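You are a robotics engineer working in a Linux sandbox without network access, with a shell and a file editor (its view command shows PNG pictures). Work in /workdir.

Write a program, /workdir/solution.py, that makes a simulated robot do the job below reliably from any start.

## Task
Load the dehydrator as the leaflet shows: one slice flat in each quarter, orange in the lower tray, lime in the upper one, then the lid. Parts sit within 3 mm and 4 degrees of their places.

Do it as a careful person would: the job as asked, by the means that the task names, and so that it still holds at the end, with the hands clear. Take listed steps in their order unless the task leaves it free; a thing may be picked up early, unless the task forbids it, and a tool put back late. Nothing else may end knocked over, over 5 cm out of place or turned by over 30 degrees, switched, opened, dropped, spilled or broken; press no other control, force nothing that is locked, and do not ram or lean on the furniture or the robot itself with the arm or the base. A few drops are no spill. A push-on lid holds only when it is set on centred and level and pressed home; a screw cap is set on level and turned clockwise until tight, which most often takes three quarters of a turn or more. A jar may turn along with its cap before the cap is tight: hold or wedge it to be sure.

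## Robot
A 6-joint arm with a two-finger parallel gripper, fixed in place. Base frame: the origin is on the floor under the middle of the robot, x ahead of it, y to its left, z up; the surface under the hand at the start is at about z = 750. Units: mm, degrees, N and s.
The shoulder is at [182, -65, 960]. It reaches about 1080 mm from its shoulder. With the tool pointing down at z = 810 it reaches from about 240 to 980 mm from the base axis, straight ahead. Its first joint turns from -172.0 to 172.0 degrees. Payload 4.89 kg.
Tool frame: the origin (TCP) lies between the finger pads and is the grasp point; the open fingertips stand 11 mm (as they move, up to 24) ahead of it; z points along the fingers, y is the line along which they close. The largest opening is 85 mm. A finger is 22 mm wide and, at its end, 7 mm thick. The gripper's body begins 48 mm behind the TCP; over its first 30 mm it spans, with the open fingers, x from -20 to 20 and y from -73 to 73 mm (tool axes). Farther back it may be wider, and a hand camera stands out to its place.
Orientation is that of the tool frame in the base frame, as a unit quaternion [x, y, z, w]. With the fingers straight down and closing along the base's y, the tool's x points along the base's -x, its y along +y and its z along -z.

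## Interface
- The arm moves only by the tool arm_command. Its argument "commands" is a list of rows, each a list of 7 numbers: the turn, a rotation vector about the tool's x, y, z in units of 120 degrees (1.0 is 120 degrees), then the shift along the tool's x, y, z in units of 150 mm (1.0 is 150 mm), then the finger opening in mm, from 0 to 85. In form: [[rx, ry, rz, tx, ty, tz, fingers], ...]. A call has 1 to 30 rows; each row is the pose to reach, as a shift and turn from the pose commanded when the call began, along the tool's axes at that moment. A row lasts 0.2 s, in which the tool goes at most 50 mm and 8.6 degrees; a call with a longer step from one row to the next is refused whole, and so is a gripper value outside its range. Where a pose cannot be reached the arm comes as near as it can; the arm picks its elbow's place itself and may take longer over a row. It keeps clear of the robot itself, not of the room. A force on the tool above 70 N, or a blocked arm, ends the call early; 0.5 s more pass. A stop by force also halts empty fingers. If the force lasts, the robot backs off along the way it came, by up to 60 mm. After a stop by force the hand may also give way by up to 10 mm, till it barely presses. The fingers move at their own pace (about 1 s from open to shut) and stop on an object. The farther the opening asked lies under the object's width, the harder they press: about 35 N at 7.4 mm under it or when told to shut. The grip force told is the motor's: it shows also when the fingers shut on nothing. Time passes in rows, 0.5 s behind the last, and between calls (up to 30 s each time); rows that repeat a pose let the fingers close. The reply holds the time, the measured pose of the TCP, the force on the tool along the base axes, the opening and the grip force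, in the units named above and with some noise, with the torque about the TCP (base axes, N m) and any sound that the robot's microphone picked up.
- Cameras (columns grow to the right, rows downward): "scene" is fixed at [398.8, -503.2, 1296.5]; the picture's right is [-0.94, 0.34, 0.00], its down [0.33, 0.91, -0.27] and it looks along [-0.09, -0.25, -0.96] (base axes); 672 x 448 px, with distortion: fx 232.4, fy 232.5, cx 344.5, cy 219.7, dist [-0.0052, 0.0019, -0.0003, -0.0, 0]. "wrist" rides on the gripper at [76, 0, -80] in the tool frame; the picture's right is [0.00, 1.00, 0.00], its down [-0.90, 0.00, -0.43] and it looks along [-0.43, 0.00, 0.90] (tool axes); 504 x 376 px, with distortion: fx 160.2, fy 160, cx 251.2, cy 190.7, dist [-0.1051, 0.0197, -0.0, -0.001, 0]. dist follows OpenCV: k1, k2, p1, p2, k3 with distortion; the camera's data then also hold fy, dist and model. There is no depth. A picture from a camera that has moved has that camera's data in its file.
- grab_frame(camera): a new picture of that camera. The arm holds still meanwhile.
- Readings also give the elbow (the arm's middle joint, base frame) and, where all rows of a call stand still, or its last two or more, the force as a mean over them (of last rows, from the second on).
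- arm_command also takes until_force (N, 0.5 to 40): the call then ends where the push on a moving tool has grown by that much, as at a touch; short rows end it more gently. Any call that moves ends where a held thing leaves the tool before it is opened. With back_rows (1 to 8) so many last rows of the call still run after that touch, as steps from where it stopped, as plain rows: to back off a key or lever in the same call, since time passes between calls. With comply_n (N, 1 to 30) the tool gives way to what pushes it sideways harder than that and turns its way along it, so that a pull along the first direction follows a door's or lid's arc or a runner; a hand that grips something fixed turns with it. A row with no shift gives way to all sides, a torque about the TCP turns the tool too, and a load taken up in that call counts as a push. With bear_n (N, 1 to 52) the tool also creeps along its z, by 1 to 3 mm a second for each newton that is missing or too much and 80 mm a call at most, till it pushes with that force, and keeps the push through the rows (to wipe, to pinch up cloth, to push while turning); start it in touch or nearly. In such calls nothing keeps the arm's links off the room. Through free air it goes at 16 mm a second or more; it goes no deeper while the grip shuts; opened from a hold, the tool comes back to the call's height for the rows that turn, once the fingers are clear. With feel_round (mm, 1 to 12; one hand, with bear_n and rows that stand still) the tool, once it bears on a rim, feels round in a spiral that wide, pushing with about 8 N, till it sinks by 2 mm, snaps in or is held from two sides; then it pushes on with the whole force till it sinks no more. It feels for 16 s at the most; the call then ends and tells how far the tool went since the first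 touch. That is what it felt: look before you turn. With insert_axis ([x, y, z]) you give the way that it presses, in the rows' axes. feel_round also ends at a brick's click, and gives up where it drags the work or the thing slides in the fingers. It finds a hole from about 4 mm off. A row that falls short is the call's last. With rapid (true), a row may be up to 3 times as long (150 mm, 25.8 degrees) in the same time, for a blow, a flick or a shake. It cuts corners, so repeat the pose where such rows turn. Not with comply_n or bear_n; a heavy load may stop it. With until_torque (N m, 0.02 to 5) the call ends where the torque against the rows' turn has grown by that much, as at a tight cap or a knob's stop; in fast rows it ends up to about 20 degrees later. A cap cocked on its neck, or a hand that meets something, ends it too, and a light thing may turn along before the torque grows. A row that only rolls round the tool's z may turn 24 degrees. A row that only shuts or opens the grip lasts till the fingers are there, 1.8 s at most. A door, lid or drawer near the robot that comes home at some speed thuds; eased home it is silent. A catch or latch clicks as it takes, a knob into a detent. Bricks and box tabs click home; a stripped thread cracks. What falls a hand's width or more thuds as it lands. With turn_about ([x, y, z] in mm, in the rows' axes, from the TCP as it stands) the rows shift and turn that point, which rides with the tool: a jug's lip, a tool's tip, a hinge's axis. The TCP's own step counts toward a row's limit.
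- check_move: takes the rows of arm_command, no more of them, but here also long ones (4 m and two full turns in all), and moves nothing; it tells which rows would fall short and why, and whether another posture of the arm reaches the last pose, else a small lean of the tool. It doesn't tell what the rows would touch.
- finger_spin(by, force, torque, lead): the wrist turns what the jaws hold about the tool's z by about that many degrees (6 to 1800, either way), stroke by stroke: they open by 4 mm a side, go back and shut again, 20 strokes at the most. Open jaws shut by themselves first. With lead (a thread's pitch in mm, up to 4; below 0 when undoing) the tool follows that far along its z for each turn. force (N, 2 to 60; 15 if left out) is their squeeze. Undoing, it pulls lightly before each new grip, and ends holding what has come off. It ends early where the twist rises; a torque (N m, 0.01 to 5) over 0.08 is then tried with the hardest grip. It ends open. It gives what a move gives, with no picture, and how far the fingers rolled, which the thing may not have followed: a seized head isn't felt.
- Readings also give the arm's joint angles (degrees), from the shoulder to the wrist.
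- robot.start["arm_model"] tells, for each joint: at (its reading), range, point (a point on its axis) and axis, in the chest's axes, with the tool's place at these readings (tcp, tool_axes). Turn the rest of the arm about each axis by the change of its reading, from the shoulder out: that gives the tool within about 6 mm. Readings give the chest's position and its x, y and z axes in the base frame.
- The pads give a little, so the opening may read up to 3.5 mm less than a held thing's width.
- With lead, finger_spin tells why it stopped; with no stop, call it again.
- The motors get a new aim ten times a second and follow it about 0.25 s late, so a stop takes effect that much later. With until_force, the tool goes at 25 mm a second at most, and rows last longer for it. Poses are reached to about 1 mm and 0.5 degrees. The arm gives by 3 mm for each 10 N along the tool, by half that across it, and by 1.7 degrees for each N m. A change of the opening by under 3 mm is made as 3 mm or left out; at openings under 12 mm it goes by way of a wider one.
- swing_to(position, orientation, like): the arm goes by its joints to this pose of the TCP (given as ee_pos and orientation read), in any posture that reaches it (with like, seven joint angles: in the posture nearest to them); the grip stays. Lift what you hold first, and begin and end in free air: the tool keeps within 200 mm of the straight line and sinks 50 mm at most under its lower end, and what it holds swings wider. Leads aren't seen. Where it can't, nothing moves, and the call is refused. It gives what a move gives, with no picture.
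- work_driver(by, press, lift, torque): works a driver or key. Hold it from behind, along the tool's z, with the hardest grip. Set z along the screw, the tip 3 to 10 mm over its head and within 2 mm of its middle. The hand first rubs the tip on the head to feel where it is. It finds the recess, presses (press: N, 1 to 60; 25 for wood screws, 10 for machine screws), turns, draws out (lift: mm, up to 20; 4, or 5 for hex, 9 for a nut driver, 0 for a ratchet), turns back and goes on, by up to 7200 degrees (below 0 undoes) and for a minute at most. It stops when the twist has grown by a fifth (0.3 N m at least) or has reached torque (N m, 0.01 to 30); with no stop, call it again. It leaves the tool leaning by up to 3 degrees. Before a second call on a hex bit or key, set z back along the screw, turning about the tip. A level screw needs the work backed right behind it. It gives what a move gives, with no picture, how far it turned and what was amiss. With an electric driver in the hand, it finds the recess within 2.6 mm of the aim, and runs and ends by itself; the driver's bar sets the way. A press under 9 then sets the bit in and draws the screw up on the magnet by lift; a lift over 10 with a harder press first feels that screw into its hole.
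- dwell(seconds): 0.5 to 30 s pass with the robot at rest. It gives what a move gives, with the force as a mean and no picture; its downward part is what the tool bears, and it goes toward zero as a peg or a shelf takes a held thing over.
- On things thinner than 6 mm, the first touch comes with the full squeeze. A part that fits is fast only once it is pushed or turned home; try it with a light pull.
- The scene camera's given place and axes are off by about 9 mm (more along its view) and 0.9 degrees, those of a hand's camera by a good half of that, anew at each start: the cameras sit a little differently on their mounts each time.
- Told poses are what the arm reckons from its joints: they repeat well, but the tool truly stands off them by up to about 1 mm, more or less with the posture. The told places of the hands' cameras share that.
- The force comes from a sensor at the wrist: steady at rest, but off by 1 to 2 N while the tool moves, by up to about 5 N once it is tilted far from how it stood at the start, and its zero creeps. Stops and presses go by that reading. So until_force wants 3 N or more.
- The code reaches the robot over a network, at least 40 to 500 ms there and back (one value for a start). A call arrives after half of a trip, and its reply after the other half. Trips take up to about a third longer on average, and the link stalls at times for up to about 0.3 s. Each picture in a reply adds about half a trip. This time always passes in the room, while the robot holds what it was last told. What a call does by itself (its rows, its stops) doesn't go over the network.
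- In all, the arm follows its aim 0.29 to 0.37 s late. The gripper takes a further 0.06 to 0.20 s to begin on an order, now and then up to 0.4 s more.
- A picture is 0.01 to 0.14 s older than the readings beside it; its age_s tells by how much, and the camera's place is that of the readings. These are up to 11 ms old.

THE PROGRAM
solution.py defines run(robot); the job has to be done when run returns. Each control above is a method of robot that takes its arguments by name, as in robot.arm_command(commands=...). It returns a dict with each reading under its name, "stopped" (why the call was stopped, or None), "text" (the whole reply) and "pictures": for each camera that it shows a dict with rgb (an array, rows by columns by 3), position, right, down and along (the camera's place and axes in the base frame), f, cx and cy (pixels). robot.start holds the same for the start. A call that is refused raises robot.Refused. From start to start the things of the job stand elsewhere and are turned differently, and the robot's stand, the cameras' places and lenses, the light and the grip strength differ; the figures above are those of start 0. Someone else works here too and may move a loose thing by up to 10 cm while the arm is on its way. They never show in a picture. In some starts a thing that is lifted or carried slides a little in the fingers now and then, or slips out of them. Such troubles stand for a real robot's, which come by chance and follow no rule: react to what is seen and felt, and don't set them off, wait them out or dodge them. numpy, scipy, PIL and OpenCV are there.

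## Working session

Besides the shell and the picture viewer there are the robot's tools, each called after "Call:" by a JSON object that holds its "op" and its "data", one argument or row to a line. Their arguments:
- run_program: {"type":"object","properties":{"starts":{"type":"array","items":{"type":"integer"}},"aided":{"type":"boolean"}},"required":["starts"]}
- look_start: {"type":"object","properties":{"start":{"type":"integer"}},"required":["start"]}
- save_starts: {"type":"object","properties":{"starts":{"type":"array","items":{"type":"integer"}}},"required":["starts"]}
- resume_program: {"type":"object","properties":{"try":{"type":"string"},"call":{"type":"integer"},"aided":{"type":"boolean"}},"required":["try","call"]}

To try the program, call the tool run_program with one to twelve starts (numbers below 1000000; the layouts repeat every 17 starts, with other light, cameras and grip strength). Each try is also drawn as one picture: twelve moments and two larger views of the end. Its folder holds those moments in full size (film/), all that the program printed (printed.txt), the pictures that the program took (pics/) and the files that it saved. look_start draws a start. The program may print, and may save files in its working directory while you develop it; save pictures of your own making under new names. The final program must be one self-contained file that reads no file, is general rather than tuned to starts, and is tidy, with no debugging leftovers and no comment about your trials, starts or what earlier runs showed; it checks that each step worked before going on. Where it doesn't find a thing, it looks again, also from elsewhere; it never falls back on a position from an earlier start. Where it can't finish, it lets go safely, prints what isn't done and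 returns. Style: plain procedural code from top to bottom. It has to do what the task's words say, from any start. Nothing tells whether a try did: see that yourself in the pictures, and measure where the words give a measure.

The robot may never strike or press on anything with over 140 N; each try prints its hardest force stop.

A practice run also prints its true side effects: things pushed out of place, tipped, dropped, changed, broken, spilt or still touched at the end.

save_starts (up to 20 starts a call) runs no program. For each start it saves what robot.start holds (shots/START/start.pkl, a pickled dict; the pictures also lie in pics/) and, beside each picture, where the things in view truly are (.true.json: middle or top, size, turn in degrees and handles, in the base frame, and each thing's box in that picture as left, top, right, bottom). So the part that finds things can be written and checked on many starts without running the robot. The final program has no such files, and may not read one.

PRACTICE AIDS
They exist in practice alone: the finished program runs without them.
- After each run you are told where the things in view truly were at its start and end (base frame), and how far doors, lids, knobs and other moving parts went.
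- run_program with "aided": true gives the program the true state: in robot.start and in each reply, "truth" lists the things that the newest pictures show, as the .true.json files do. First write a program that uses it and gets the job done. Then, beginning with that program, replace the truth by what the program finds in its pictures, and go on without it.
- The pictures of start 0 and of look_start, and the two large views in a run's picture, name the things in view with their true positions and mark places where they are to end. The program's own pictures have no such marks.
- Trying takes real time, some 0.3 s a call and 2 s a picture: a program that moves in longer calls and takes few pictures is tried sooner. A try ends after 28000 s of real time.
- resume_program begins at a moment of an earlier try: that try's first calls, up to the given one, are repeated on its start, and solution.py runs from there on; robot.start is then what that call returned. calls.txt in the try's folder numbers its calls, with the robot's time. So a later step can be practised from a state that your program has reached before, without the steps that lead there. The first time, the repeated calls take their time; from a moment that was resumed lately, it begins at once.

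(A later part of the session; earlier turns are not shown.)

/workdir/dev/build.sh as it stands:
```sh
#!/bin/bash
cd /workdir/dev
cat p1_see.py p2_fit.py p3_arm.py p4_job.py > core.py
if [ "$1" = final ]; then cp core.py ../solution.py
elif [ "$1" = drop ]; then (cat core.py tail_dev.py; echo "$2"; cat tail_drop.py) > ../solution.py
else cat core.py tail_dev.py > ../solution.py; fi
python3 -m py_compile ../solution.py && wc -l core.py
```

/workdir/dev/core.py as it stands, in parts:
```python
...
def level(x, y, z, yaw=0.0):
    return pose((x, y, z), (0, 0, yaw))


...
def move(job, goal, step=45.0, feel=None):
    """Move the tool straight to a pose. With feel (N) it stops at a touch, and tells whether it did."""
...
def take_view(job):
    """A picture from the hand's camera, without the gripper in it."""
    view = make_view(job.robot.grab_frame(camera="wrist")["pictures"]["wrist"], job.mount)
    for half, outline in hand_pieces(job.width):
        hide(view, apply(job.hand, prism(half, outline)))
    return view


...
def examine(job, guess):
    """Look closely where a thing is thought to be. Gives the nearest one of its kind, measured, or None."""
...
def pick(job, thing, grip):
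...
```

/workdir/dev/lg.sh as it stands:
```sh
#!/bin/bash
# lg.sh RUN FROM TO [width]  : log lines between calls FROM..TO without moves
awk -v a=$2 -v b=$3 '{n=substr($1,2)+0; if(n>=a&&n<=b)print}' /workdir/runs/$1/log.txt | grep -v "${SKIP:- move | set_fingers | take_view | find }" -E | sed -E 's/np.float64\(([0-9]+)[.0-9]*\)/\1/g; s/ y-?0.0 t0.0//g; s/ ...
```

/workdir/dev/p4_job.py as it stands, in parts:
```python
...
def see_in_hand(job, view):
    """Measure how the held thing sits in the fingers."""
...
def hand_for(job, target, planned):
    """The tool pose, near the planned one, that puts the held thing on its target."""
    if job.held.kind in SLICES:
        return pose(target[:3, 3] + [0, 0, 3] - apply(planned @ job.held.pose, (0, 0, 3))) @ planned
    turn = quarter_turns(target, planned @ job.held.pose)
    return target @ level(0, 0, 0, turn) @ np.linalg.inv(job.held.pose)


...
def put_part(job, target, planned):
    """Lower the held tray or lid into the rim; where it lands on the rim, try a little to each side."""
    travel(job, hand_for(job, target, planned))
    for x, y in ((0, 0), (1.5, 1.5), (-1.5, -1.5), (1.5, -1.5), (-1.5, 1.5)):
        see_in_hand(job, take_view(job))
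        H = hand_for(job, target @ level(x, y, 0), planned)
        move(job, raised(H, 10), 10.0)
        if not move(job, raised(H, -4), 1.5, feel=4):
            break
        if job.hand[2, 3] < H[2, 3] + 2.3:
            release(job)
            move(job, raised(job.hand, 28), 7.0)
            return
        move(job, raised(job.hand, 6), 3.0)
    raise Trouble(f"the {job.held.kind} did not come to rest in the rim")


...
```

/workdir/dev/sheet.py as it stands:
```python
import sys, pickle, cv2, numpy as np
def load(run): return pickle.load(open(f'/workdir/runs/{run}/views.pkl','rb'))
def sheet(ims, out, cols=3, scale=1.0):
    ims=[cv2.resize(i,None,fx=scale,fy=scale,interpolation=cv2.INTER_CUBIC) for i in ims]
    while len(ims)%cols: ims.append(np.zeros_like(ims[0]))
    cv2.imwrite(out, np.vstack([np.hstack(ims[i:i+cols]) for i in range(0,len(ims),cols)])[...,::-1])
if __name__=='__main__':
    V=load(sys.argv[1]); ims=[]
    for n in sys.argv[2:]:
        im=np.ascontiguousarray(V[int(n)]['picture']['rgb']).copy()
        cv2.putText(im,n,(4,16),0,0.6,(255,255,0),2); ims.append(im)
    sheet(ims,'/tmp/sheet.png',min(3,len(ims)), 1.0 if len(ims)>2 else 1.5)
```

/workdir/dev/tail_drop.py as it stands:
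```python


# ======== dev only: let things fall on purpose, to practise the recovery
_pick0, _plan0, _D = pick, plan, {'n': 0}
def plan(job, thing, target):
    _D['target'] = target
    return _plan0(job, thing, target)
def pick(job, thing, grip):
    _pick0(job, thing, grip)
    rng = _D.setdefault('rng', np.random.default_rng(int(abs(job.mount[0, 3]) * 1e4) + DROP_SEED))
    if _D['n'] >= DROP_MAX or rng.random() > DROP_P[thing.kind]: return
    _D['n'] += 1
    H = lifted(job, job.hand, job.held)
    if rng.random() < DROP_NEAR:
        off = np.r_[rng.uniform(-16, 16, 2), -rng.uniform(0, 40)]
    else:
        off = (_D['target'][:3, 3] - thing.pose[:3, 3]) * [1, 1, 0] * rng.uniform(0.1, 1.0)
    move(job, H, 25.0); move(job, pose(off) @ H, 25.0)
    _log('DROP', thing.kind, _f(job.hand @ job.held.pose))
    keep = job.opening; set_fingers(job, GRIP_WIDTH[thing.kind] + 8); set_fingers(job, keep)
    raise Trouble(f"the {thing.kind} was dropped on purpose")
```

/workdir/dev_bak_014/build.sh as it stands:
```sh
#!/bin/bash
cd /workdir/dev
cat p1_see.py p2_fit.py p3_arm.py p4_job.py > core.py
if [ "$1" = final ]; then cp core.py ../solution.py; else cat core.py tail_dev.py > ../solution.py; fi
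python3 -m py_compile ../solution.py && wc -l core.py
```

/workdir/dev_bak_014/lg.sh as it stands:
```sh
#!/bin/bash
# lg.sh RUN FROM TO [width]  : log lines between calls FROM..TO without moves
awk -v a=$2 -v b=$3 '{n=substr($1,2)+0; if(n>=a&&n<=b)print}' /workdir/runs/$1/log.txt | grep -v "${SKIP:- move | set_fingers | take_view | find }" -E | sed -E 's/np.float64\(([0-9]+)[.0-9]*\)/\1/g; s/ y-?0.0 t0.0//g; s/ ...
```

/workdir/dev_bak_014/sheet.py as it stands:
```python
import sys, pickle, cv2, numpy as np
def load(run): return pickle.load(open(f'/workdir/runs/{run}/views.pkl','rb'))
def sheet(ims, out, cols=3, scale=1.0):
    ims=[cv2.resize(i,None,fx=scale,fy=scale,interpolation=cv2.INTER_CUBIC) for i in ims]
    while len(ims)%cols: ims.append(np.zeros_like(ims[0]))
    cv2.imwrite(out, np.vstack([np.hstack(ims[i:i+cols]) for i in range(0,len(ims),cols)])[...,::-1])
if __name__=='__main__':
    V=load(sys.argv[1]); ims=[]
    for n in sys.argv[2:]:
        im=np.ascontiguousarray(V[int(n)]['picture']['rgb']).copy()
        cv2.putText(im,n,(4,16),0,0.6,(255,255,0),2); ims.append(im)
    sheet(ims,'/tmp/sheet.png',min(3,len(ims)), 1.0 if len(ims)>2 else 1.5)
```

```bash
cd /workdir/dev; SKIP=" take_view | find | follow_stack " ./lg.sh 015_start24 20 84 190 | grep -v "survey"
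```

```text
[20 43s] spot [base (326.5,-765.4,738.5 y4.6 t0.0) 25 [733.5 738.5 743.5] 1] -> [base(328.5,-771.8,738.8 y4.7 t0.3)q0.93] 
[20 43s] calibrate [] -> None mount [ 1.1  5.6 -8.4] [-0.54 -0.21  0.04] table 749.8 [base(326.9,-769.0,749.8 y4.4 t0.0)q0.92]
[21 48s] move [(327.5,-789.2,1019.8 y91.7 t0.0) 45.0] -> False at (328.2,-788.6,1019.5 y91.6 t0.2) w85.1 F0.1
[23 55s] move [(328.7,-831.4,916.8 y91.6 t0.0) 45.0] -> False at (327.9,-831.6,917.3 y91.6 t0.0) w85.1 F0.1
[24 55s] check_stack [] -> view9 [base(326.6,-769.0,749.8 y5.0 t0.0)q0.92]
[25 58s] move [(500.1,-768.8,889.8 y1.6 t0.0) 45.0] -> False at (500.6,-769.6,889.4 y1.5 t0.3) w85.1 F0.0
[26 58s] spot [tray (562.1,-767.0,749.8) 125 [749.8] 2 [0]] -> [tray(562.2,-766.5,750.4 y0.6 t0.3)q0.92] 
[26 58s] examine [tray(562.1,-767.0,749.8)q0.89] -> tray(562.2,-766.5,750.4 y0.6 t0.0)q0.92 
[26 58s] plan [tray(562.2,-766.5,750.4 y0.6 t0.0)q0.92 (326.6,-769.0,806.8 y5.0 t0.0)] -> cost 6.7 pick (561.5,-766.6,788.4 y5.6 t6.0) place (325.9,-769.1,844.9 y10.0 t6.0) open 48.0 
[27 62s] move [(561.5,-766.6,854.8 y5.6 t6.0) 45.0] -> False at (561.1,-766.4,854.9 y5.6 t6.0) w48.0 F0.1
[28 63s] move [(561.5,-766.6,816.4 y5.6 t6.0)] -> False at (560.7,-766.9,816.1 y5.6 t6.0) w48.0 F0.0
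[30 66s] move [(561.5,-766.6,785.8 y5.6 t6.0) 4.0] -> False at (561.7,-767.1,786.1 y5.8 t6.0) w48.0 F0.1 feel
[31 67s] move [(561.5,-766.6,788.8 y5.6 t6.0)] -> False at (561.7,-766.0,788.9 y5.2 t6.0) w48.0 F0.2
[32 70s] set_fingers [0] -> None 
[33 71s] move [(561.7,-766.1,801.1 y5.2 t6.1) 4.0] -> False at (562.8,-765.9,801.0 y5.2 t6.0) w29.9 F24.9
[33 71s] pick [tray(562.2,-766.5,750.4 y0.6 t0.0)q0.92 cost 6.7 pick (561.5,-766.6,788.4 y5.6 t6.0) place (325.9,-769.1,844.9 y10.0 t6.0) open 48.0] -> None 
[34 73s] move [(562.8,-765.9,868.7 y5.2 t6.0) 25.0] -> False at (562.0,-766.2,868.0 y5.0 t6.0) w29.9 F25.0
[35 76s] move [(326.1,-768.6,868.5 y9.6 t6.1) 25.0] -> False at (326.0,-769.3,868.0 y9.9 t6.1) w29.9 F24.9
[36 76s] TRUTH [('tray', 327, -769, 844, -175, 0)]
[36 76s] see_in_hand [view12] -> None tray(326.9,-768.4,829.7 y5.1 t0.1) in hand [-3.  -1.1 38.2]
[37 78s] move [(325.7,-770.0,855.1 y9.8 t6.0) 10.0] -> False at (326.2,-770.1,855.4 y9.8 t6.1) w29.9 F24.6
[38 80s] move [(325.7,-770.0,841.1 y9.8 t6.0) 1.5] -> True at (326.0,-770.3,847.5 y9.7 t6.0) w29.9 F24.8 feel
[39 81s] move [(326.0,-770.3,853.5 y9.7 t6.0) 3.0] -> False at (325.2,-770.2,853.3 y9.7 t6.0) w29.9 F24.5
[40 81s] TRUTH [('tray', 327, -770, 829, -175, 1)]
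[40 81s] see_in_hand [view13] -> None tray(326.1,-769.2,815.2 y4.6 t0.7) in hand [-2.9 -0.9 38. ]
[41 83s] move [(326.5,-768.3,854.9 y10.0 t6.7) 10.0] -> False at (327.0,-769.2,855.2 y10.2 t7.0) w29.9 F25.0
[42 85s] move [(326.5,-768.3,840.9 y10.0 t6.7) 1.5] -> True at (326.4,-769.2,848.1 y9.9 t6.8) w29.9 F24.9 feel
[43 87s] move [(326.4,-769.2,854.1 y9.9 t6.8) 3.0] -> False at (326.9,-767.7,854.6 y10.0 t6.8) w29.9 F25.0
[44 87s] TRUTH [('tray', 328, -768, 831, -175, 1)]
[44 87s] see_in_hand [view14] -> None tray(328.6,-766.7,816.7 y4.9 t1.0) in hand [-2.6 -0.8 37.8]
[45 88s] move [(324.1,-771.5,854.7 y10.1 t5.8) 10.0] -> False at (324.4,-771.6,854.5 y10.0 t5.7) w29.9 F24.9
[46 90s] move [(324.1,-771.5,840.7 y10.1 t5.8) 1.5] -> True at (323.6,-771.7,850.4 y10.0 t5.6) w29.9 F24.4 feel
[47 92s] move [(323.6,-771.7,856.4 y10.0 t5.6) 3.0] -> False at (323.8,-771.5,856.3 y10.0 t5.7) w29.9 F25.1
[48 92s] TRUTH [('tray', 325, -771, 832, -175, 0)]
[48 92s] see_in_hand [view15] -> None tray(324.6,-770.8,817.9 y4.8 t0.4) in hand [-2.9 -0.8 38.3]
[49 94s] move [(327.1,-771.1,855.2 y10.1 t6.1) 10.0] -> False at (327.0,-772.1,855.0 y10.0 t6.2) w29.9 F24.9
[50 96s] move [(327.1,-771.1,841.2 y10.1 t6.1) 1.5] -> True at (326.8,-771.1,849.9 y9.9 t6.1) w29.9 F25.1 feel
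[51 97s] move [(326.8,-771.1,855.9 y9.9 t6.1) 3.0] -> False at (326.6,-771.0,855.4 y10.0 t6.2) w29.9 F25.2
[52 97s] TRUTH [('tray', 328, -771, 831, -175, 0)]
[52 97s] see_in_hand [view16] -> None tray(327.5,-770.3,816.9 y4.8 t0.2) in hand [-3.1 -0.8 38.3]
[53 99s] move [(323.9,-768.4,855.3 y10.2 t6.4) 10.0] -> False at (324.2,-768.8,855.1 y10.0 t6.2) w29.9 F24.7
[54 101s] move [(323.9,-768.4,841.3 y10.2 t6.4) 1.5] -> True at (324.2,-768.9,850.6 y10.2 t6.2) w29.9 F25.1 feel
[55 102s] move [(324.2,-768.9,856.6 y10.2 t6.2) 3.0] -> False at (324.1,-768.3,857.0 y10.5 t6.2) w29.9 F24.7
[55 102s] put_part [(326.6,-769.0,806.8 y5.0 t0.0) (325.9,-769.1,844.9 y10.0 t6.0)] TROUBLE the tray did not come to rest in the rim
[55 102s] add_part [tray] TROUBLE the tray did not come to rest in the rim
[56 104s] move [(324.1,-768.3,868.6 y10.5 t6.2) 25.0] -> False at (324.1,-768.2,868.0 y10.5 t6.2) w29.9 F25.2
[57 106s] move [(561.7,-766.0,869.3 y5.2 t6.0) 25.0] -> False at (561.8,-766.3,870.6 y5.2 t6.1) w29.9 F24.2
[58 112s] move [(561.7,-766.0,778.9 y5.2 t6.0) 4.0] -> True at (561.9,-766.2,789.3 y5.3 t6.1) w29.9 F25.1 feel
[59 114s] set_fingers [42.0] -> None 
[60 116s] move [(562.0,-766.2,854.8 y5.3 t6.1) 15.0] -> False at (561.8,-766.4,854.9 y5.3 t6.1) w42.0 F0.1
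[60 116s] let_go [] -> None 
[61 118s] move [(264.5,-774.8,916.8 y5.3 t0.0) 45.0] -> False at (263.8,-773.7,916.3 y5.3 t0.4) w85.1 F0.1
[62 118s] TRUTH [('tray', 563, -766, 765, -180, 0)]
[62 118s] check_stack [] -> view17 [base(327.0,-768.9,749.8 y5.1 t0.0)q0.92]
[63 122s] move [(501.0,-771.1,889.8 y5.3 t0.0) 45.0] -> False at (500.8,-772.3,889.2 y5.2 t0.3) w85.1 F0.3
[64 122s] spot [tray (562.8,-765.4,749.8) 125 [749.8] 2 [0]] -> [tray(562.5,-765.4,750.7 y0.1 t0.5)q0.90] 
[64 122s] examine [tray(562.8,-765.4,749.8)q1.00] -> tray(562.5,-765.4,750.7 y0.1 t0.0)q0.90 
[64 122s] plan [tray(562.5,-765.4,750.7 y0.1 t0.0)q0.90 (327.0,-768.9,806.8 y5.1 t0.0)] -> cost 6.6 pick (561.9,-765.5,788.8 y5.1 t6.0) place (326.4,-769.0,844.9 y10.1 t6.0) open 48.0 
[65 124s] move [(561.9,-765.5,854.8 y5.1 t6.0) 45.0] -> False at (561.6,-764.9,854.5 y5.2 t5.7) w48.4 F0.2
[66 126s] move [(561.9,-765.5,816.8 y5.1 t6.0)] -> False at (562.2,-765.5,817.0 y4.8 t6.2) w48.4 F0.0
[68 129s] move [(561.9,-765.5,786.0 y5.1 t6.0) 4.0] -> False at (562.4,-765.6,785.4 y4.8 t6.2) w48.0 F0.1 feel
[69 130s] move [(561.9,-765.5,788.8 y5.1 t6.0)] -> False at (562.3,-765.8,789.0 y5.3 t5.7) w48.4 F0.1
[70 132s] set_fingers [0] -> None 
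[71 134s] move [(562.1,-764.8,800.6 y5.4 t5.7) 4.0] -> False at (561.8,-765.4,801.0 y5.4 t5.8) w29.9 F24.9
[71 134s] pick [tray(562.5,-765.4,750.7 y0.1 t0.0)q0.90 cost 6.6 pick (561.9,-765.5,788.8 y5.1 t6.0) place (326.4,-769.0,844.9 y10.1 t6.0) open 48.0] -> None 
[72 135s] move [(561.8,-765.4,868.0 y5.4 t5.8) 25.0] -> False at (562.0,-765.2,867.6 y5.4 t5.7) w29.9 F24.7
[73 138s] move [(326.5,-768.3,867.7 y10.5 t5.7) 25.0] -> False at (326.2,-768.1,868.1 y10.3 t5.9) w29.9 F24.9
[74 138s] TRUTH [('tray', 327, -768, 844, -175, 0)]
[74 138s] see_in_hand [view20] -> None tray(326.8,-767.4,830.2 y5.1 t0.3) in hand [-3.1 -0.7 37.7]
[75 140s] move [(326.5,-769.5,854.7 y10.4 t5.7) 10.0] -> False at (326.7,-770.2,854.8 y10.3 t5.9) w29.9 F25.2
[76 142s] move [(326.5,-769.5,840.7 y10.4 t5.7) 1.5] -> True at (327.0,-769.4,845.8 y10.6 t5.9) w29.7 F24.8 feel
[77 144s] set_fingers [42.0] -> None 
[78 146s] move [(326.8,-769.4,873.8 y10.6 t5.2) 7.0] -> False at (326.7,-769.6,873.5 y10.6 t5.2) w41.6 F0.1
[78 146s] put_part [(327.0,-768.9,806.8 y5.1 t0.0) (326.4,-769.0,844.9 y10.1 t6.0)] -> None 
[79 148s] move [(266.0,-780.3,946.8 y10.6 t0.0) 45.0] -> False at (265.5,-779.9,946.5 y10.6 t0.4) w85.1 F0.0
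[80 148s] TRUTH [('tray', 328, -770, 822, -175, 0)]
[80 148s] spot [tray (327.0,-768.9,806.8 y5.1 t0.0) 125 [806.8] 2 [0]] -> [tray(327.0,-768.7,808.1 y5.1 t0.2)q0.84] 
[80 148s] examine [tray(327.0,-768.9,806.8 y5.1 t0.0)q0.00] -> tray(327.0,-768.7,808.1 y5.1 t0.0)q0.84 
[80 148s] add_part [tray] -> None 
[81 150s] move [(265.7,-780.2,941.8 y10.6 t0.0) 45.0] -> False at (265.4,-779.4,942.0 y10.6 t0.3) w85.1 F0.1
[82 150s] check_stack [] -> view22 [base(327.0,-768.9,749.8 y5.1 t0.0)q0.92 tray(327.0,-768.9,806.8 y5.0 t0.0)q0.84]
[82 150s] check_slices [orange] -> [[(289.8,-813.4,813.8 y5.1 t0.0) (282.5,-731.7,813.8 y5.1 t0.0) (371.5,-806.1,813.8 y5.1 t0.0) (364.2,-724.5,813.8 y5.1 t0.0)] []] [base(327.0,-768.9,749.8
[83 153s] move [(533.6,-602.6,878.8 y10.6 t0.0) 45.0] -> False at (534.1,-602.8,879.4 y10.6 t0.3) w85.1 F0.1
[84 153s] spot [orange (596.1,-591.0,763.8) 125 [763.8 749.8] 5 [0]] -> [orange(469.7,-601.4,768.2 y0.0 t2.5)q0.98 orange(595.6,-590.4,765.5 y0.0 t1.1)q0.92 orange(531.5,-595.8,765.9 y0.0 t1
```

```bash
cd /workdir/dev && python3 - <<'EOF'
s=open('p4_job.py').read()
old='''    for x, y in ((0, 0), (1.5, 1.5), (-1.5, -1.5), (1.5, -1.5), (-1.5, 1.5)):
        see_in_hand(job, take_view(job))
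        H = hand_for(job, target @ level(x, y, 0), planned)
'''
new='''    for x, y in ((0, 0), (0, 1), (0, -1), (1, 0), (-1, 0), (1.5, 1.5), (-1.5, -1.5), (1.5, -1.5), (-1.5, 1.5)):
        see_in_hand(job, take_view(job))
        H = hand_for(job, target @ level(0.8 * x, 0.8 * y, 0), planned)
'''
assert old in s
open('p4_job.py','w').write(s.replace(old,new))
EOF
./build.sh drop "DROP_SEED=0; DROP_MAX=4; DROP_NEAR=1.0; DROP_P=dict(tray=0.2,lid=0.3,orange=0.5,lime=0.7)"
```

```text
1163 core.py
```

Call:
{"op": "run_program", "data": {
  "starts": [32,33,34,35,36,3],
  "aided": true
}}

```text
start 32: the program ran to its end; ended at 473 s after 343 calls; force stops 0; side effects: none; picture: runs/016_start32/film.png
truly, at the start (base frame, mm): dehydrator base middle [332.0, -636.0, 781.0], turned -175.0 degrees; drying tray middle [642.0, -692.0, 765.0], turned -85.0 degrees; orange slice middle [577.0, -467.0, 767.0], turned -176.0 degrees; orange slice middle [512.0, -471.0, 767.0], turned -136.0 degrees; orange slice middle [448.0, -475.0, 767.0], turned -96.0 degrees; orange slice middle [383.0, -479.0, 767.0], turned -56.0 degrees; drying tray middle [102.0, -592.0, 765.0], turned -3.0 degrees; lime slice middle [279.0, -424.0, 767.0], turned -177.0 degrees; lime slice middle [214.0, -428.0, 767.0], turned -137.0 degrees; lime slice middle [149.0, -432.0, 767.0], turned -97.0 degrees; lime slice middle [84.0, -436.0, 767.0], turned -57.0 degrees; dehydrator lid middle [-100.0, -570.0, 765.0], turned 162.0 degrees
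truly, at the end (base frame, mm): dehydrator base middle [332.0, -636.0, 781.0], turned -175.0 degrees; drying tray middle [332.0, -637.0, 822.0], turned -85.0 degrees; drying tray middle [332.0, -637.0, 847.0], turned 6.0 degrees; dehydrator lid middle [333.0, -637.0, 872.0], turned -174.0 degrees; leaflet middle [320.0, -841.0, 883.0], turned 180.0 degrees; draining rack middle [480.0, -473.0, 757.0], turned -176.0 degrees; draining rack middle [182.0, -430.0, 757.0], turned -177.0 degrees
At the orange slices: the orange was dropped on purpose.
At the orange slices: the orange was dropped on purpose.
At the orange slices: the orange was dropped on purpose.
At the upper tray: the tray was dropped on purpose.
The dehydrator is loaded.

start 33: the program ran to its end; ended at 627 s after 345 calls; force stops 0; side effects: none; picture: runs/016_start33/film.png
truly, at the start (base frame, mm): dehydrator base middle [479.0, -762.0, 781.0], turned -175.0 degrees; drying tray middle [718.0, -740.0, 765.0], turned -2.0 degrees; orange slice middle [712.0, -578.0, 767.0], turned 178.0 degrees; orange slice middle [647.0, -576.0, 767.0], turned -142.0 degrees; orange slice middle [582.0, -574.0, 767.0], turned -102.0 degrees; orange slice middle [517.0, -572.0, 767.0], turned -62.0 degrees; drying tray middle [283.0, -771.0, 765.0], turned -172.0 degrees; lime slice middle [378.0, -586.0, 767.0], turned -174.0 degrees; lime slice middle [313.0, -592.0, 767.0], turned -134.0 degrees; lime slice middle [248.0, -599.0, 767.0], turned -94.0 degrees; lime slice middle [184.0, -605.0, 767.0], turned -54.0 degrees; dehydrator lid middle [42.0, -842.0, 765.0], turned -64.0 degrees
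truly, at the end (base frame, mm): dehydrator base middle [479.0, -762.0, 781.0], turned -175.0 degrees; drying tray middle [479.0, -764.0, 822.0], turned 5.0 degrees; orange slice middle [442.0, -808.0, 817.0], turned 178.0 degrees; orange slice middle [435.0, -727.0, 817.0], turned -102.0 degrees; drying tray middle [479.0, -764.0, 847.0], turned -175.0 degrees; lime slice middle [381.0, -626.0, 757.0], turned 174.0 degrees; lime slice middle [516.0, -719.0, 842.0], turned -176.0 degrees; lime slice middle [441.0, -808.0, 842.0], turned -140.0 degrees; lime slice middle [523.0, -800.0, 842.0], turned 80.0 degrees; dehydrator lid middle [42.0, -842.0, 765.0], turned -64.0 degrees; draining rack middle [281.0, -596.0, 757.0], turned -174.0 degrees; draining rack middle [615.0, -575.0, 757.0], turned 178.0 degrees; leaflet middle [481.0, -991.0, 883.0], turned -179.0 degrees
At the lime slices: the lime was dropped on purpose.
At the lime slices: the lime was dropped on purpose.
At the lime slices: the lime was dropped on purpose.
At the lime slices: the fingers met something on their way to the lime.
At the lime slices: the fingers met something on their way to the lime.
At the lime slices: the lime was dropped on purpose.
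At the lime slices: the fingers met something on their way to the lime.
At the lime slices: the fingers met something on their way to the lime.
Not done: the lime slices, the lid

start 34: the program ran to its end; ended at 585 s after 401 calls; force stops 0; side effects: none; picture: runs/016_start34/film.png
truly, at the start (base frame, mm): dehydrator base middle [416.0, -730.0, 781.0], turned -174.0 degrees; drying tray middle [629.0, -726.0, 765.0], turned 177.0 degrees; orange slice middle [707.0, -533.0, 767.0], turned -172.0 degrees; orange slice middle [643.0, -543.0, 767.0], turned -132.0 degrees; orange slice middle [578.0, -552.0, 767.0], turned -92.0 degrees; orange slice middle [514.0, -562.0, 767.0], turned -52.0 degrees; drying tray middle [221.0, -712.0, 765.0], turned -179.0 degrees; lime slice middle [418.0, -543.0, 767.0], turned -173.0 degrees; lime slice middle [353.0, -551.0, 767.0], turned -133.0 degrees; lime slice middle [289.0, -559.0, 767.0], turned -93.0 degrees; lime slice middle [224.0, -566.0, 767.0], turned -53.0 degrees; dehydrator lid middle [12.0, -720.0, 765.0], turned -145.0 degrees; draining rack middle [321.0, -555.0, 757.0], turned -173.0 degrees; draining rack middle [611.0, -548.0, 757.0], turned -172.0 degrees
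truly, at the end (base frame, mm): dehydrator base middle [416.0, -730.0, 781.0], turned -174.0 degrees; drying tray middle [416.0, -731.0, 822.0], turned -175.0 degrees; drying tray middle [415.0, -731.0, 847.0], turned -175.0 degrees; dehydrator lid middle [416.0, -731.0, 872.0], turned -175.0 degrees; draining rack middle [321.0, -555.0, 757.0], turned -173.0 degrees; leaflet middle [386.0, -940.0, 883.0], turned 179.0 degrees; draining rack middle [611.0, -548.0, 757.0], turned -172.0 degrees
At the orange slices: the orange was dropped on purpose.
At the orange slices: the fingers met something on their way to the orange.
At the orange slices: the fingers met something on their way to the orange.
At the orange slices: the fingers met something on their way to the orange.
At the orange slices: the orange was dropped on purpose.
At the lime slices: the lime was dropped on purpose.
At the lime slices: the lime is no longer where it was.
At the lime slices: the lime was dropped on purpose.
The dehydrator is loaded.

start 35: the program ran to its end; ended at 364 s after 228 calls; force stops 0; side effects: none; picture: runs/016_start35/film.png
truly, at the start (base frame, mm): dehydrator base middle [415.0, -719.0, 781.0], turned 174.0 degrees; drying tray middle [640.0, -704.0, 765.0], turned -171.0 degrees; orange slice middle [686.0, -535.0, 767.0], turned 176.0 degrees; orange slice middle [622.0, -531.0, 767.0], turned -144.0 degrees; orange slice middle [557.0, -527.0, 767.0], turned -104.0 degrees; orange slice middle [492.0, -523.0, 767.0], turned -64.0 degrees; drying tray middle [209.0, -694.0, 765.0], turned -180.0 degrees; lime slice middle [382.0, -568.0, 767.0], turned 177.0 degrees; lime slice middle [317.0, -565.0, 767.0], turned -143.0 degrees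; lime slice middle [252.0, -562.0, 767.0], turned -103.0 degrees; lime slice middle [187.0, -558.0, 767.0], turned -63.0 degrees; dehydrator lid middle [4.0, -657.0, 765.0], turned 111.0 degrees; draining rack middle [285.0, -563.0, 757.0], turned 177.0 degrees
truly, at the end (base frame, mm): dehydrator base middle [415.0, -719.0, 781.0], turned 174.0 degrees; drying tray middle [414.0, -721.0, 822.0], turned 174.0 degrees; orange slice middle [450.0, -766.0, 817.0], turned -150.0 degrees; orange slice middle [370.0, -758.0, 817.0], turned -110.0 degrees; orange slice middle [550.0, -597.0, 753.0], turned -111.0 degrees; orange slice middle [460.0, -685.0, 817.0], turned -29.0 degrees; drying tray middle [209.0, -694.0, 765.0], turned -180.0 degrees; lime slice middle [382.0, -568.0, 767.0], turned 177.0 degrees; lime slice middle [317.0, -565.0, 767.0], turned -143.0 degrees; lime slice middle [252.0, -562.0, 767.0], turned -103.0 degrees; lime slice middle [187.0, -558.0, 767.0], turned -63.0 degrees; dehydrator lid middle [4.0, -657.0, 765.0], turned 111.0 degrees; draining rack middle [589.0, -529.0, 757.0], turned 176.0 degrees; draining rack middle [285.0, -563.0, 757.0], turned 177.0 degrees; leaflet middle [370.0, -934.0, 883.0], turned 178.0 degrees
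At the orange slices: the orange was dropped on purpose.
At the orange slices: the orange was dropped on purpose.
At the orange slices: the fingers met something on their way to the orange.
At the orange slices: the fingers met something on their way to the orange.
At the orange slices: the fingers met something on their way to the orange.
At the orange slices: the fingers met something on their way to the orange.
At the orange slices: the fingers met something on their way to the orange.
At the orange slices: the orange was dropped on purpose.
Not done: the orange slices, the upper tray, the lime slices, the lid

start 36: the program ran to its end; ended at 577 s after 398 calls; force stops 0; side effects: none; picture: runs/016_start36/film.png
truly, at the start (base frame, mm): dehydrator base middle [424.0, -723.0, 781.0], turned 2.0 degrees; drying tray middle [658.0, -698.0, 765.0], turned -174.0 degrees; orange slice middle [651.0, -542.0, 767.0], turned 175.0 degrees; orange slice middle [587.0, -536.0, 767.0], turned -145.0 degrees; orange slice middle [522.0, -530.0, 767.0], turned -105.0 degrees; orange slice middle [457.0, -524.0, 767.0], turned -65.0 degrees; drying tray middle [212.0, -721.0, 765.0], turned 173.0 degrees; lime slice middle [328.0, -582.0, 767.0], turned 176.0 degrees; lime slice middle [263.0, -577.0, 767.0], turned -144.0 degrees; lime slice middle [198.0, -572.0, 767.0], turned -104.0 degrees; lime slice middle [134.0, -567.0, 767.0], turned -64.0 degrees; dehydrator lid middle [-36.0, -612.0, 765.0], turned -71.0 degrees
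truly, at the end (base frame, mm): dehydrator base middle [424.0, -723.0, 781.0], turned 2.0 degrees; drying tray middle [423.0, -721.0, 822.0], turned -178.0 degrees; drying tray middle [423.0, -722.0, 847.0], turned -178.0 degrees; dehydrator lid middle [424.0, -722.0, 872.0], turned -88.0 degrees; leaflet middle [449.0, -941.0, 883.0], turned -177.0 degrees; draining rack middle [552.0, -532.0, 757.0], turned 175.0 degrees; draining rack middle [231.0, -575.0, 757.0], turned 176.0 degrees
At the orange slices: the orange was dropped on purpose.
At the orange slices: the orange was dropped on purpose.
At the orange slices: the orange was dropped on purpose.
At the orange slices: the fingers met something on their way to the orange.
At the orange slices: the orange was dropped on purpose.
At the orange slices: the orange is no longer where it was.
At the orange slices: the fingers met something on their way to the orange.
The dehydrator is loaded.

start 3: the program ran to its end; ended at 522 s after 386 calls; force stops 0; side effects: none; picture: runs/016_start3/film.png
truly, at the start (base frame, mm): dehydrator base middle [435.0, -732.0, 781.0], turned 176.0 degrees; drying tray middle [678.0, -705.0, 765.0], turned 98.0 degrees; orange slice middle [651.0, -546.0, 767.0], turned 179.0 degrees; orange slice middle [586.0, -545.0, 767.0], turned -141.0 degrees; orange slice middle [521.0, -544.0, 767.0], turned -101.0 degrees; orange slice middle [456.0, -543.0, 767.0], turned -61.0 degrees; drying tray middle [219.0, -720.0, 765.0], turned 172.0 degrees; lime slice middle [354.0, -566.0, 767.0], turned -178.0 degrees; lime slice middle [289.0, -569.0, 767.0], turned -138.0 degrees; lime slice middle [224.0, -571.0, 767.0], turned -98.0 degrees; lime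 slice middle [159.0, -573.0, 767.0], turned -58.0 degrees; dehydrator lid middle [-2.0, -708.0, 765.0], turned -36.0 degrees; draining rack middle [553.0, -544.0, 757.0], turned 179.0 degrees
truly, at the end (base frame, mm): dehydrator base middle [435.0, -732.0, 781.0], turned 176.0 degrees; drying tray middle [434.0, -734.0, 822.0], turned 86.0 degrees; drying tray middle [433.0, -734.0, 847.0], turned 176.0 degrees; dehydrator lid middle [434.0, -735.0, 872.0], turned -5.0 degrees; leaflet middle [417.0, -945.0, 883.0], turned 180.0 degrees; draining rack middle [257.0, -570.0, 757.0], turned -178.0 degrees; draining rack middle [553.0, -544.0, 757.0], turned 179.0 degrees
At the lower tray: the tray is no longer where it was.
At the lower tray: the tray was dropped on purpose.
At the orange slices: the orange was dropped on purpose.
At the orange slices: the orange was dropped on purpose.
At the orange slices: the orange was dropped on purpose.
At the orange slices: the orange is no longer where it was.
The dehydrator is loaded.
```

```bash
cd /workdir/dev; python3 ev.py 016; cat > dr.sh <<'EOF'
#!/bin/bash
# compact story of the slices' drops
grep -E "DROP|TRUTH|second_look|\] plan|\] pick.*TROUBLE|examine.*None|survey|move.*True.*feel" /workdir/runs/$1/log.txt | awk -v a=$2 -v b=$3 '{n=substr($1,2)+0; if(n>=a&&n<=b)print}' | sed -E 's/second_look \[[^]]*\]/2nd/; s/plan \[.*\] ->/plan/; s/place \(.*\) open/open/; s/pick \[.*\] TROUBLE/TROUBLE/; s/move \[.*True at/touch/; s/ w[0-9.]+ F.*//; s/ [0-9]+s\]/]/' | cut -c1-${4:-150}
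EOF
chmod +x dr.sh; grep -n "DROP" ../runs/016_start35/log.txt | cut -c1-100; ./dr.sh 016_start35 120 230
```

```text
016_start3 8 slices vs base max 2.7 vs tray max 1.3 z [817, 842] parts [(1.4, 822, 0), (2.2, 847, 0), (2.2, 872, -1)]
016_start32 8 slices vs base max 2.1 vs tray max 2.0 z [817, 842] parts [(0.1, 822, 0), (0.1, 847, 1), (0.9, 872, 1)]
016_start33 7 slices vs base max 1.8 vs tray max 1.3 z [817, 842] parts [(1.0, 822, 0), (1.0, 847, 0)]
016_start34 8 slices vs base max 1.9 vs tray max 1.2 z [817, 842] parts [(0.1, 822, -1), (1.1, 847, -1), (0.1, 872, -1)]
016_start35 3 slices vs base max 1.7 vs tray max 1.2 z [817] parts [(1.3, 822, 0)]
016_start36 8 slices vs base max 2.1 vs tray max 1.5 z [817, 842] parts [(1.4, 822, 0), (1.0, 847, 0), (0.0, 872, 0)]
167:[103 177s] DROP orange (555.6,-537.2,839.2 y-0.0 t0.0)
201:[122 207s] DROP orange (565.3,-538.7,846.9 y-0.3 t24.0)
408:[224 358s] DROP orange (550.5,-596.5,847.2 y-0.1 t0.0)
[122] DROP orange (565.3,-538.7,846.9 y-0.3 t24.0)
[129] TRUTH [('orange', 562, -582, 753, -112, 0)]
[136] 2nd -> orange(562.2,-581.2,749.0 y0.0 t0.0)q1.00 
[136] plan cost 11.0 pick (562.2,-581.2,767.9 y5.0 t0.0) open 62.0 
[140] touch (562.3,-581.3,775.7 y4.8 t0.5)
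[140] TROUBLE the fingers met something on their way to the orange
[149] 2nd -> orange(492.1,-522.3,763.0 y0.0 t0.0)q0.93 
[149] plan cost 8.2 pick (492.1,-522.3,781.9 y5.0 t0.0) open 62.0 
[159] TRUTH [('orange', 459, -684, 863, -30, 1)]
[161] touch (460.5,-684.0,834.9 y38.8 t0.1)
[163] TRUTH [('orange', 460, -685, 817, -29, 0)]
[171] 2nd -> orange(562.3,-581.1,749.0 y0.0 t0.0)q1.00 
[171] plan cost 14.2 pick (562.3,-581.1,767.9 y25.0 t0.0) open 62.0 
[175] touch (562.0,-581.3,775.9 y25.1 t0.0)
[175] TROUBLE the fingers met something on their way to the orange
[182] 2nd -> orange(562.3,-581.3,749.0 y0.0 t0.0)q1.00 
[182] plan cost 17.8 pick (562.3,-581.3,767.9 y45.0 t0.0) open 62.0 
[186] touch (562.0,-581.5,773.8 y45.0 t0.3)
[186] TROUBLE the fingers met something on their way to the orange
[193] 2nd -> orange(562.1,-581.3,749.0 y0.0 t0.0)q1.00 
[193] plan cost 17.0 pick (562.1,-581.3,767.9 y-15.0 t0.0) open 62.0 
[197] touch (562.1,-581.7,775.9 y-15.1 t0.3)
[197] TROUBLE the fingers met something on their way to the orange
[204] 2nd -> orange(562.1,-581.2,749.0 y0.0 t0.0)q1.00 
[204] plan cost 16.9 pick (562.1,-581.2,767.9 y-35.0 t0.0) open 62.0 
[208] touch (562.2,-581.5,775.2 y-34.9 t0.3)
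[208] TROUBLE the fingers met something on their way to the orange
[215] 2nd -> orange(562.4,-581.4,749.0 y0.0 t0.0)q1.00 
[215] plan cost 20.3 pick (562.4,-581.4,767.9 y65.0 t0.0) open 62.0 
[219] touch (562.4,-581.6,768.1 y64.8 t0.2)
[224] DROP orange (550.5,-596.5,847.2 y-0.1 t0.0)
```

```bash
cd /workdir/dev; ./dr.sh 016_start33 200 345 | grep -v "842, \|88[0-9], " | head -50; echo; ./dr.sh 016_start34 55 125 | head -24;  echo; ./dr.sh 016_start36 95 230 | grep -B4 TROUBLE
```

```text
[207] 2nd -> lime(312.5,-592.2,763.6 y0.0 t0.0)q0.99 
[207] plan cost 3.9 pick (312.5,-592.2,783.6 y5.0 t0.0) open 56.0 
[219] touch (515.2,-719.7,861.1 y-40.2 t0.3)
[229] 2nd -> lime(377.3,-585.6,763.6 y0.0 t0.0)q1.00 
[229] plan cost 3.8 pick (377.3,-585.6,783.6 y5.0 t0.0) open 56.0 
[238] DROP lime (377.8,-573.8,856.5 y-0.0 t0.0)
[244] TRUTH [('lime', 379, -588, 767, -174, 0)]
[248] 2nd -> lime(378.6,-587.5,763.6 y0.0 t0.0)q1.00 
[248] plan cost 2.4 pick (378.6,-587.5,783.6 y5.0 t0.0) open 56.0 
[257] DROP lime (384.7,-604.0,879.1 y-0.0 t0.1)
[263] TRUTH [('lime', 388, -652, 753, -178, 180)]
[269] 2nd -> lime(388.0,-652.2,749.6 y0.0 t0.0)q1.00 
[269] plan cost 40.0 pick (388.4,-650.8,771.7 y75.0 t16.0) open 56.0 
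[273] touch (388.5,-650.9,772.1 y75.3 t16.0)
[278] DROP lime (384.2,-639.7,849.1 y-0.0 t0.0)
[284] TRUTH [('lime', 384, -640, 753, 174, 180)]
[288] 2nd -> lime(383.6,-639.5,749.6 y0.0 t0.0)q1.00 
[288] plan cost 14.6 pick (383.6,-639.5,769.6 y85.0 t0.0) open 56.0 
[292] touch (383.3,-640.0,778.3 y84.9 t0.5)
[292] TROUBLE the fingers met something on their way to the lime
[299] 2nd -> lime(384.0,-639.8,749.6 y0.0 t0.0)q1.00 
[299] plan cost 16.2 pick (384.0,-639.8,769.6 y110.0 t0.0) open 56.0 
[303] touch (384.1,-641.0,778.5 y110.2 t0.4)
[303] TROUBLE the fingers met something on their way to the lime
[310] 2nd -> lime(383.8,-639.6,749.6 y0.0 t0.0)q1.00 
[310] plan cost 24.4 pick (384.0,-639.0,770.9 y65.0 t8.0) open 56.0 
[314] touch (384.2,-639.1,771.4 y65.1 t8.0)
[319] DROP lime (381.5,-627.2,862.4 y-0.0 t0.0)
[325] TRUTH [('lime', 381, -626, 757, 174, 170)]
[329] 2nd -> lime(380.1,-626.2,752.7 y0.3 t7.7)q1.00 
[329] plan cost 17.2 pick (380.7,-628.8,772.5 y110.2 t7.7) open 56.0 
[333] touch (380.9,-631.0,786.6 y110.1 t7.7)
[333] TROUBLE the fingers met something on their way to the lime
[336] TRUTH [('orange', 435, -727, 817, -102, 0)]
[340] 2nd -> lime(380.3,-626.1,753.2 y0.2 t7.5)q1.00 
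[340] plan cost 17.4 pick (380.9,-628.6,773.0 y90.0 t7.5) open 56.0 
[344] touch (381.4,-630.5,786.6 y89.6 t7.5)
[344] TROUBLE the fingers met something on their way to the lime

[60] TRUTH [('orange', 461, -769, 862, 140, 0)]
[62] touch (461.0,-768.8,834.8 y-39.4 t0.2)
[64] TRUTH [('orange', 461, -769, 817, 139, 0)]
[68] touch (460.8,-767.8,834.8 y-39.8 t0.3)
[70] TRUTH [('orange', 461, -767, 817, 139, 0)]
[78] 2nd -> orange(642.6,-542.9,763.4 y0.0 t0.0)q0.87 
[78] plan cost 11.5 pick (642.6,-542.9,782.3 y10.0 t0.0) open 62.0 
[87] DROP orange (637.7,-536.9,853.8 y-0.0 t0.0)
[93] TRUTH [('orange', 633, -517, 762, -130, 22)]
[97] 2nd -> orange(633.6,-518.7,756.9 y-1.3 t16.1)q0.84 
[97] plan cost 23.3 pick (633.5,-513.4,775.1 y83.2 t16.1) open 62.0 
[101] touch (633.0,-512.1,778.7 y83.3 t15.9)
[101] TROUBLE the fingers met something on their way to the orange
[110] 2nd -> orange(633.7,-518.8,756.9 y0.1 t17.0)q0.83 
[110] plan cost 23.9 pick (633.6,-513.2,775.0 y64.0 t17.0) open 62.0 
[114] touch (633.5,-512.4,778.5 y64.3 t16.7)
[114] TROUBLE the fingers met something on their way to the orange
[118] TRUTH [('orange', 633, -517, 762, -130, 21), ('orange', 579, -553, 767, -92, 0)]
[123] 2nd -> orange(633.8,-518.7,757.0 y-2.1 t18.0)q0.82 
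[123] plan cost 30.5 pick (633.8,-512.9,775.0 y7.4 t18.0) open 62.0 

[156] TRUTH [('orange', 519, -588, 753, -110, 0), ('orange', 442, -548, 763, -66, 23)]
[163] 2nd -> orange(519.3,-589.1,749.8 y0.0 t0.0)q1.00 
[163] plan cost 17.5 pick (519.3,-589.1,768.8 y45.0 t0.0) open 62.0 
[167] touch (519.5,-589.0,774.2 y45.0 t0.2)
[167] TROUBLE the fingers met something on their way to the orange
--
[190] TRUTH [('orange', 427, -550, 762, -65, 21), ('rack', 552, -532, 757, 175, 0)]
[194] 2nd -> orange(427.8,-549.6,759.1 y-0.4 t20.7)q0.99 
[194] plan cost 19.2 pick (427.2,-556.3,776.8 y84.9 t20.7) open 62.0 
[197] TRUTH [('orange', 405, -595, 753, -69, 0)]
[197] TROUBLE the orange is no longer where it was
```

```bash
cd /workdir/dev; grep -E "take_view" ../runs/016_start34/log.txt | awk '{print $1,$NF}' | tr '\n' ' ' | cut -c1-600; echo; grep -E "take_view" ../runs/016_start33/log.txt | awk '{print $1,$NF}' | tr '\n' ' ' | tail -c 300; python3 - <<'EOF'
from sheet import *
V=load('016_start34'); W=load('016_start33')
a=[v for v in V if v['call'] in (95,97,100)]+[v for v in W if v['call'] in (327,329,332)]
print([ (v['call']) for v in a])
print([t for t in a[0]['truth'] if 'rack' in t['name']][0])
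sheet([np.ascontiguousarray(v['picture']['rgb']) for v in a],'/tmp/sheet.png',3,1.2)
EOF
```

```text
[2 view0 [4 view1 [6 view2 [8 view3 [10 view4 [12 view5 [14 view6 [21 view7 [24 view8 [26 view9 [28 view10 [31 view11 [38 view12 [44 view13 [46 view14 [48 view15 [50 view16 [53 view17 [60 view18 [64 view19 [70 view20 [74 view21 [76 view22 [78 view23 [81 view24 [93 view25 [95 view26 [97 view27 [100 view28 [105 view29 [108 view30 [110 view31 [113 view32 [118 view33 [121 view34 [123 view35 [126 view36 [130 view37 [132 view38 [134 view39 [137 view40 [144 view41 [148 view42 [152 view43 [154 view44 [156 view45 [159 view46 [171 view47 [173 view48 [175 view49 [178 view50 [185 view51 [189 view52 [193 v

[263 view71 [265 view72 [267 view73 [269 view74 [272 view75 [284 view76 [286 view77 [288 view78 [291 view79 [295 view80 [297 view81 [299 view82 [302 view83 [306 view84 [308 view85 [310 view86 [313 view87 [325 view88 [327 view89 [329 view90 [332 view91 [336 view92 [338 view93 [340 view94 [343 view95 [95, 97, 100, 327, 329, 332]
{'name': 'draining rack', 'centre': [611.0, -548.0, 757.0], 'size': [260.0, 56.0, 14.0], 'yaw': -172.0, 'tilt': 0, 'foot_top_z': [750.0, 764.0]}
```

View /tmp/sheet.png

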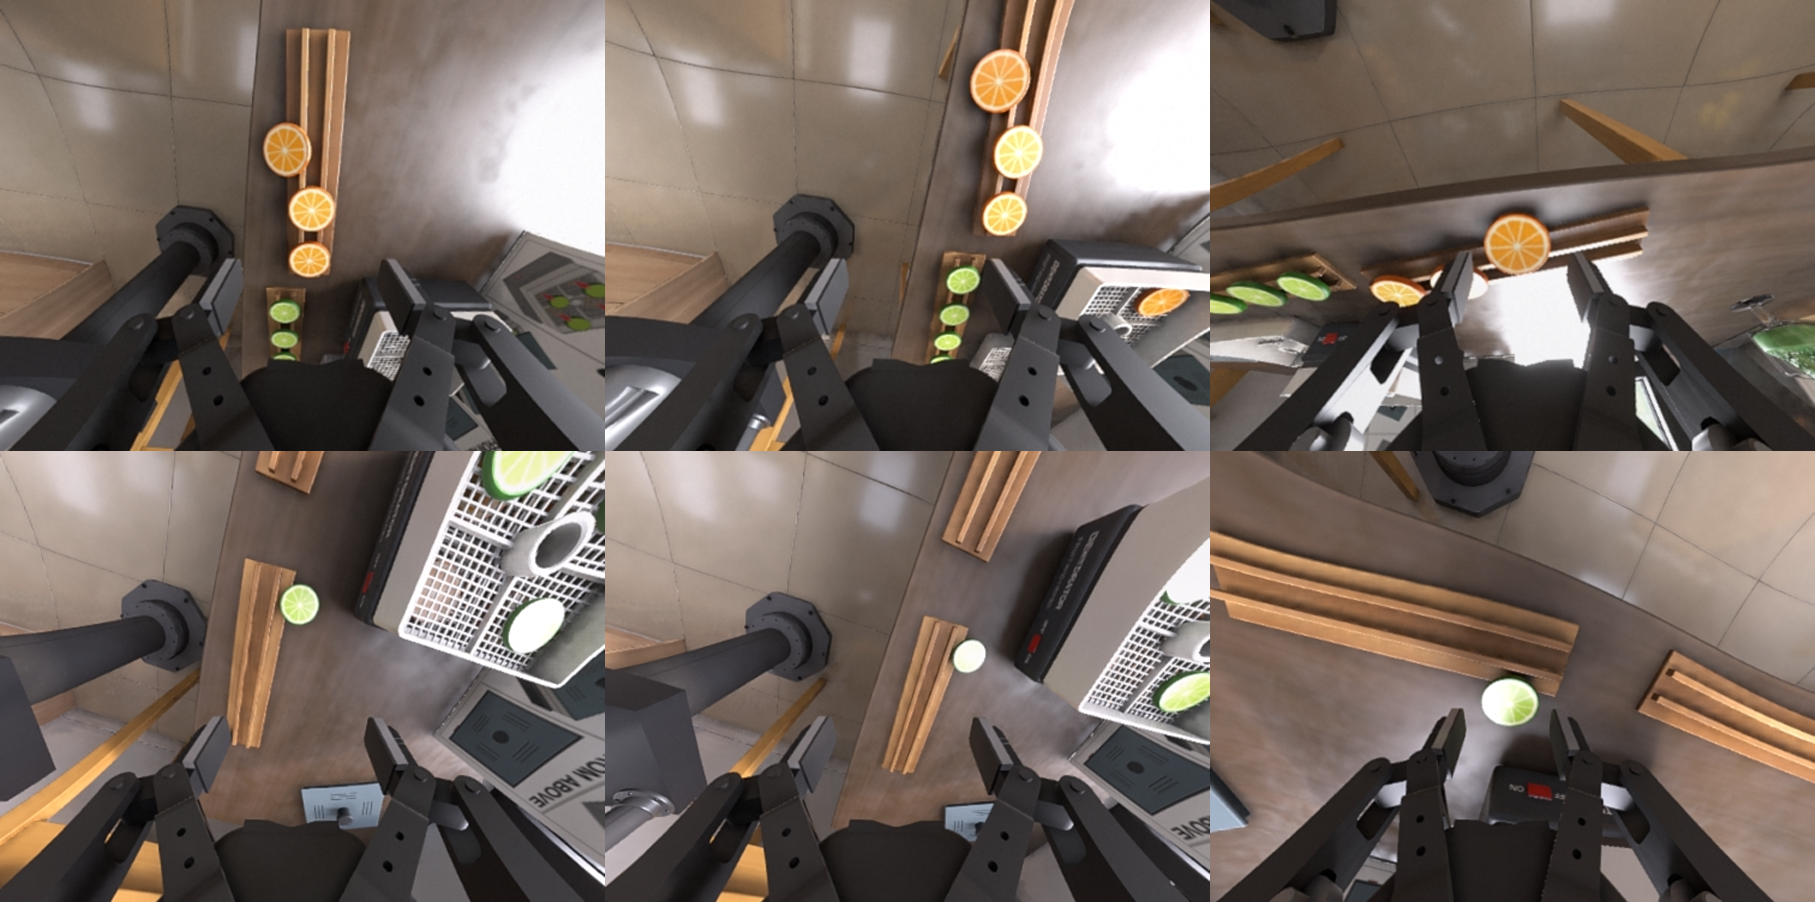

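```bash
cd /workdir/dev; cat core.py > ../solution.py; cat >> ../solution.py <<'EOF'

def run(robot):
    job = SimpleNamespace(robot=robot, opening=56.0, held=None)
    def show(r): print({k: r[k] for k in ('ee_pos','wrist_force','moment','stopped','gripper_width')})
    show(robot.dwell(seconds=1))
    for i in range(3):
        r = robot.arm_command(commands=[[0,0,0,0,0,(k+1)*3/150,56] for k in range(10)], until_force=4); show(r)
        show(robot.dwell(seconds=1))
        if i == 0:
            robot.grab_frame(camera='scene'); robot.grab_frame(camera='wrist')
        if abs(r['wrist_force'][2]) > 8: break
EOF
```

```text
(no output)
```

Call:
{"op": "resume_program", "data": {
  "try": "016_start33",
  "call": 332
}}

```text
start 33: the program ran to its end; ended at 614 s after 9 calls; force stops 0; side effects: dryer tray2 is still touched; picture: runs/017_start33/film.png
truly, at the start (base frame, mm): dehydrator base middle [479.0, -762.0, 781.0], turned -175.0 degrees; drying tray middle [718.0, -740.0, 765.0], turned -2.0 degrees; orange slice middle [712.0, -578.0, 767.0], turned 178.0 degrees; orange slice middle [647.0, -576.0, 767.0], turned -142.0 degrees; orange slice middle [582.0, -574.0, 767.0], turned -102.0 degrees; orange slice middle [517.0, -572.0, 767.0], turned -62.0 degrees; drying tray middle [283.0, -771.0, 765.0], turned -172.0 degrees; lime slice middle [378.0, -586.0, 767.0], turned -174.0 degrees; lime slice middle [313.0, -592.0, 767.0], turned -134.0 degrees; lime slice middle [248.0, -599.0, 767.0], turned -94.0 degrees; lime slice middle [184.0, -605.0, 767.0], turned -54.0 degrees; dehydrator lid middle [42.0, -842.0, 765.0], turned -64.0 degrees
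truly, at the end (base frame, mm): dehydrator base middle [479.0, -762.0, 781.0], turned -175.0 degrees; drying tray middle [479.0, -764.0, 822.0], turned 5.0 degrees; drying tray middle [478.0, -764.0, 847.0], turned -175.0 degrees; lime slice middle [381.0, -626.0, 757.0], turned 174.0 degrees; lime slice middle [441.0, -807.0, 842.0], turned -140.0 degrees; lime slice middle [523.0, -800.0, 842.0], turned 80.0 degrees; dehydrator lid middle [42.0, -842.0, 765.0], turned -64.0 degrees; draining rack middle [281.0, -596.0, 757.0], turned -174.0 degrees; draining rack middle [615.0, -575.0, 757.0], turned 178.0 degrees; leaflet middle [481.0, -991.0, 883.0], turned -179.0 degrees
{'ee_pos': [381.0, -631.7, 800.5], 'wrist_force': [0.3, 0.6, 1.1], 'moment': [-0.09, 0.04, 0.0], 'stopped': None, 'gripper_width': 56.5}
{'ee_pos': [380.8, -630.9, 786.6], 'wrist_force': [0.4, 0.9, 1.6], 'moment': [-0.15, 0.03, 0.02], 'stopped': "stopped in row 7: the force on the tool changed by as much as was asked; the commanded pose now lies on the row's line, as far along as the tool got", 'gripper_width': 56.5}
{'ee_pos': [380.5, -630.3, 787.2], 'wrist_force': [0.3, 0.1, 1.8], 'moment': [-0.14, -0.01, 0.01], 'stopped': None, 'gripper_width': 56.5}
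{'ee_pos': [380.7, -630.3, 786.3], 'wrist_force': [0.7, 0.8, 3.0], 'moment': [-0.27, 0.04, 0.03], 'stopped': "stopped in row 3: the force on the tool changed by as much as was asked; the commanded pose now lies on the row's line, as far along as the tool got", 'gripper_width': 56.5}
{'ee_pos': [380.7, -630.5, 786.6], 'wrist_force': [0.5, 1.4, 1.2], 'moment': [-0.23, 0.06, 0.02], 'stopped': None, 'gripper_width': 56.5}
{'ee_pos': [380.8, -630.7, 786.4], 'wrist_force': [0.4, 1.2, 1.7], 'moment': [-0.22, 0.03, 0.04], 'stopped': "stopped in row 3: the force on the tool changed by as much as was asked; the commanded pose now lies on the row's line, as far along as the tool got", 'gripper_width': 56.5}
{'ee_pos': [380.8, -630.8, 786.5], 'wrist_force': [0.4, 1.2, 1.8], 'moment': [-0.22, 0.03, 0.02], 'stopped': None, 'gripper_width': 56.5}
```

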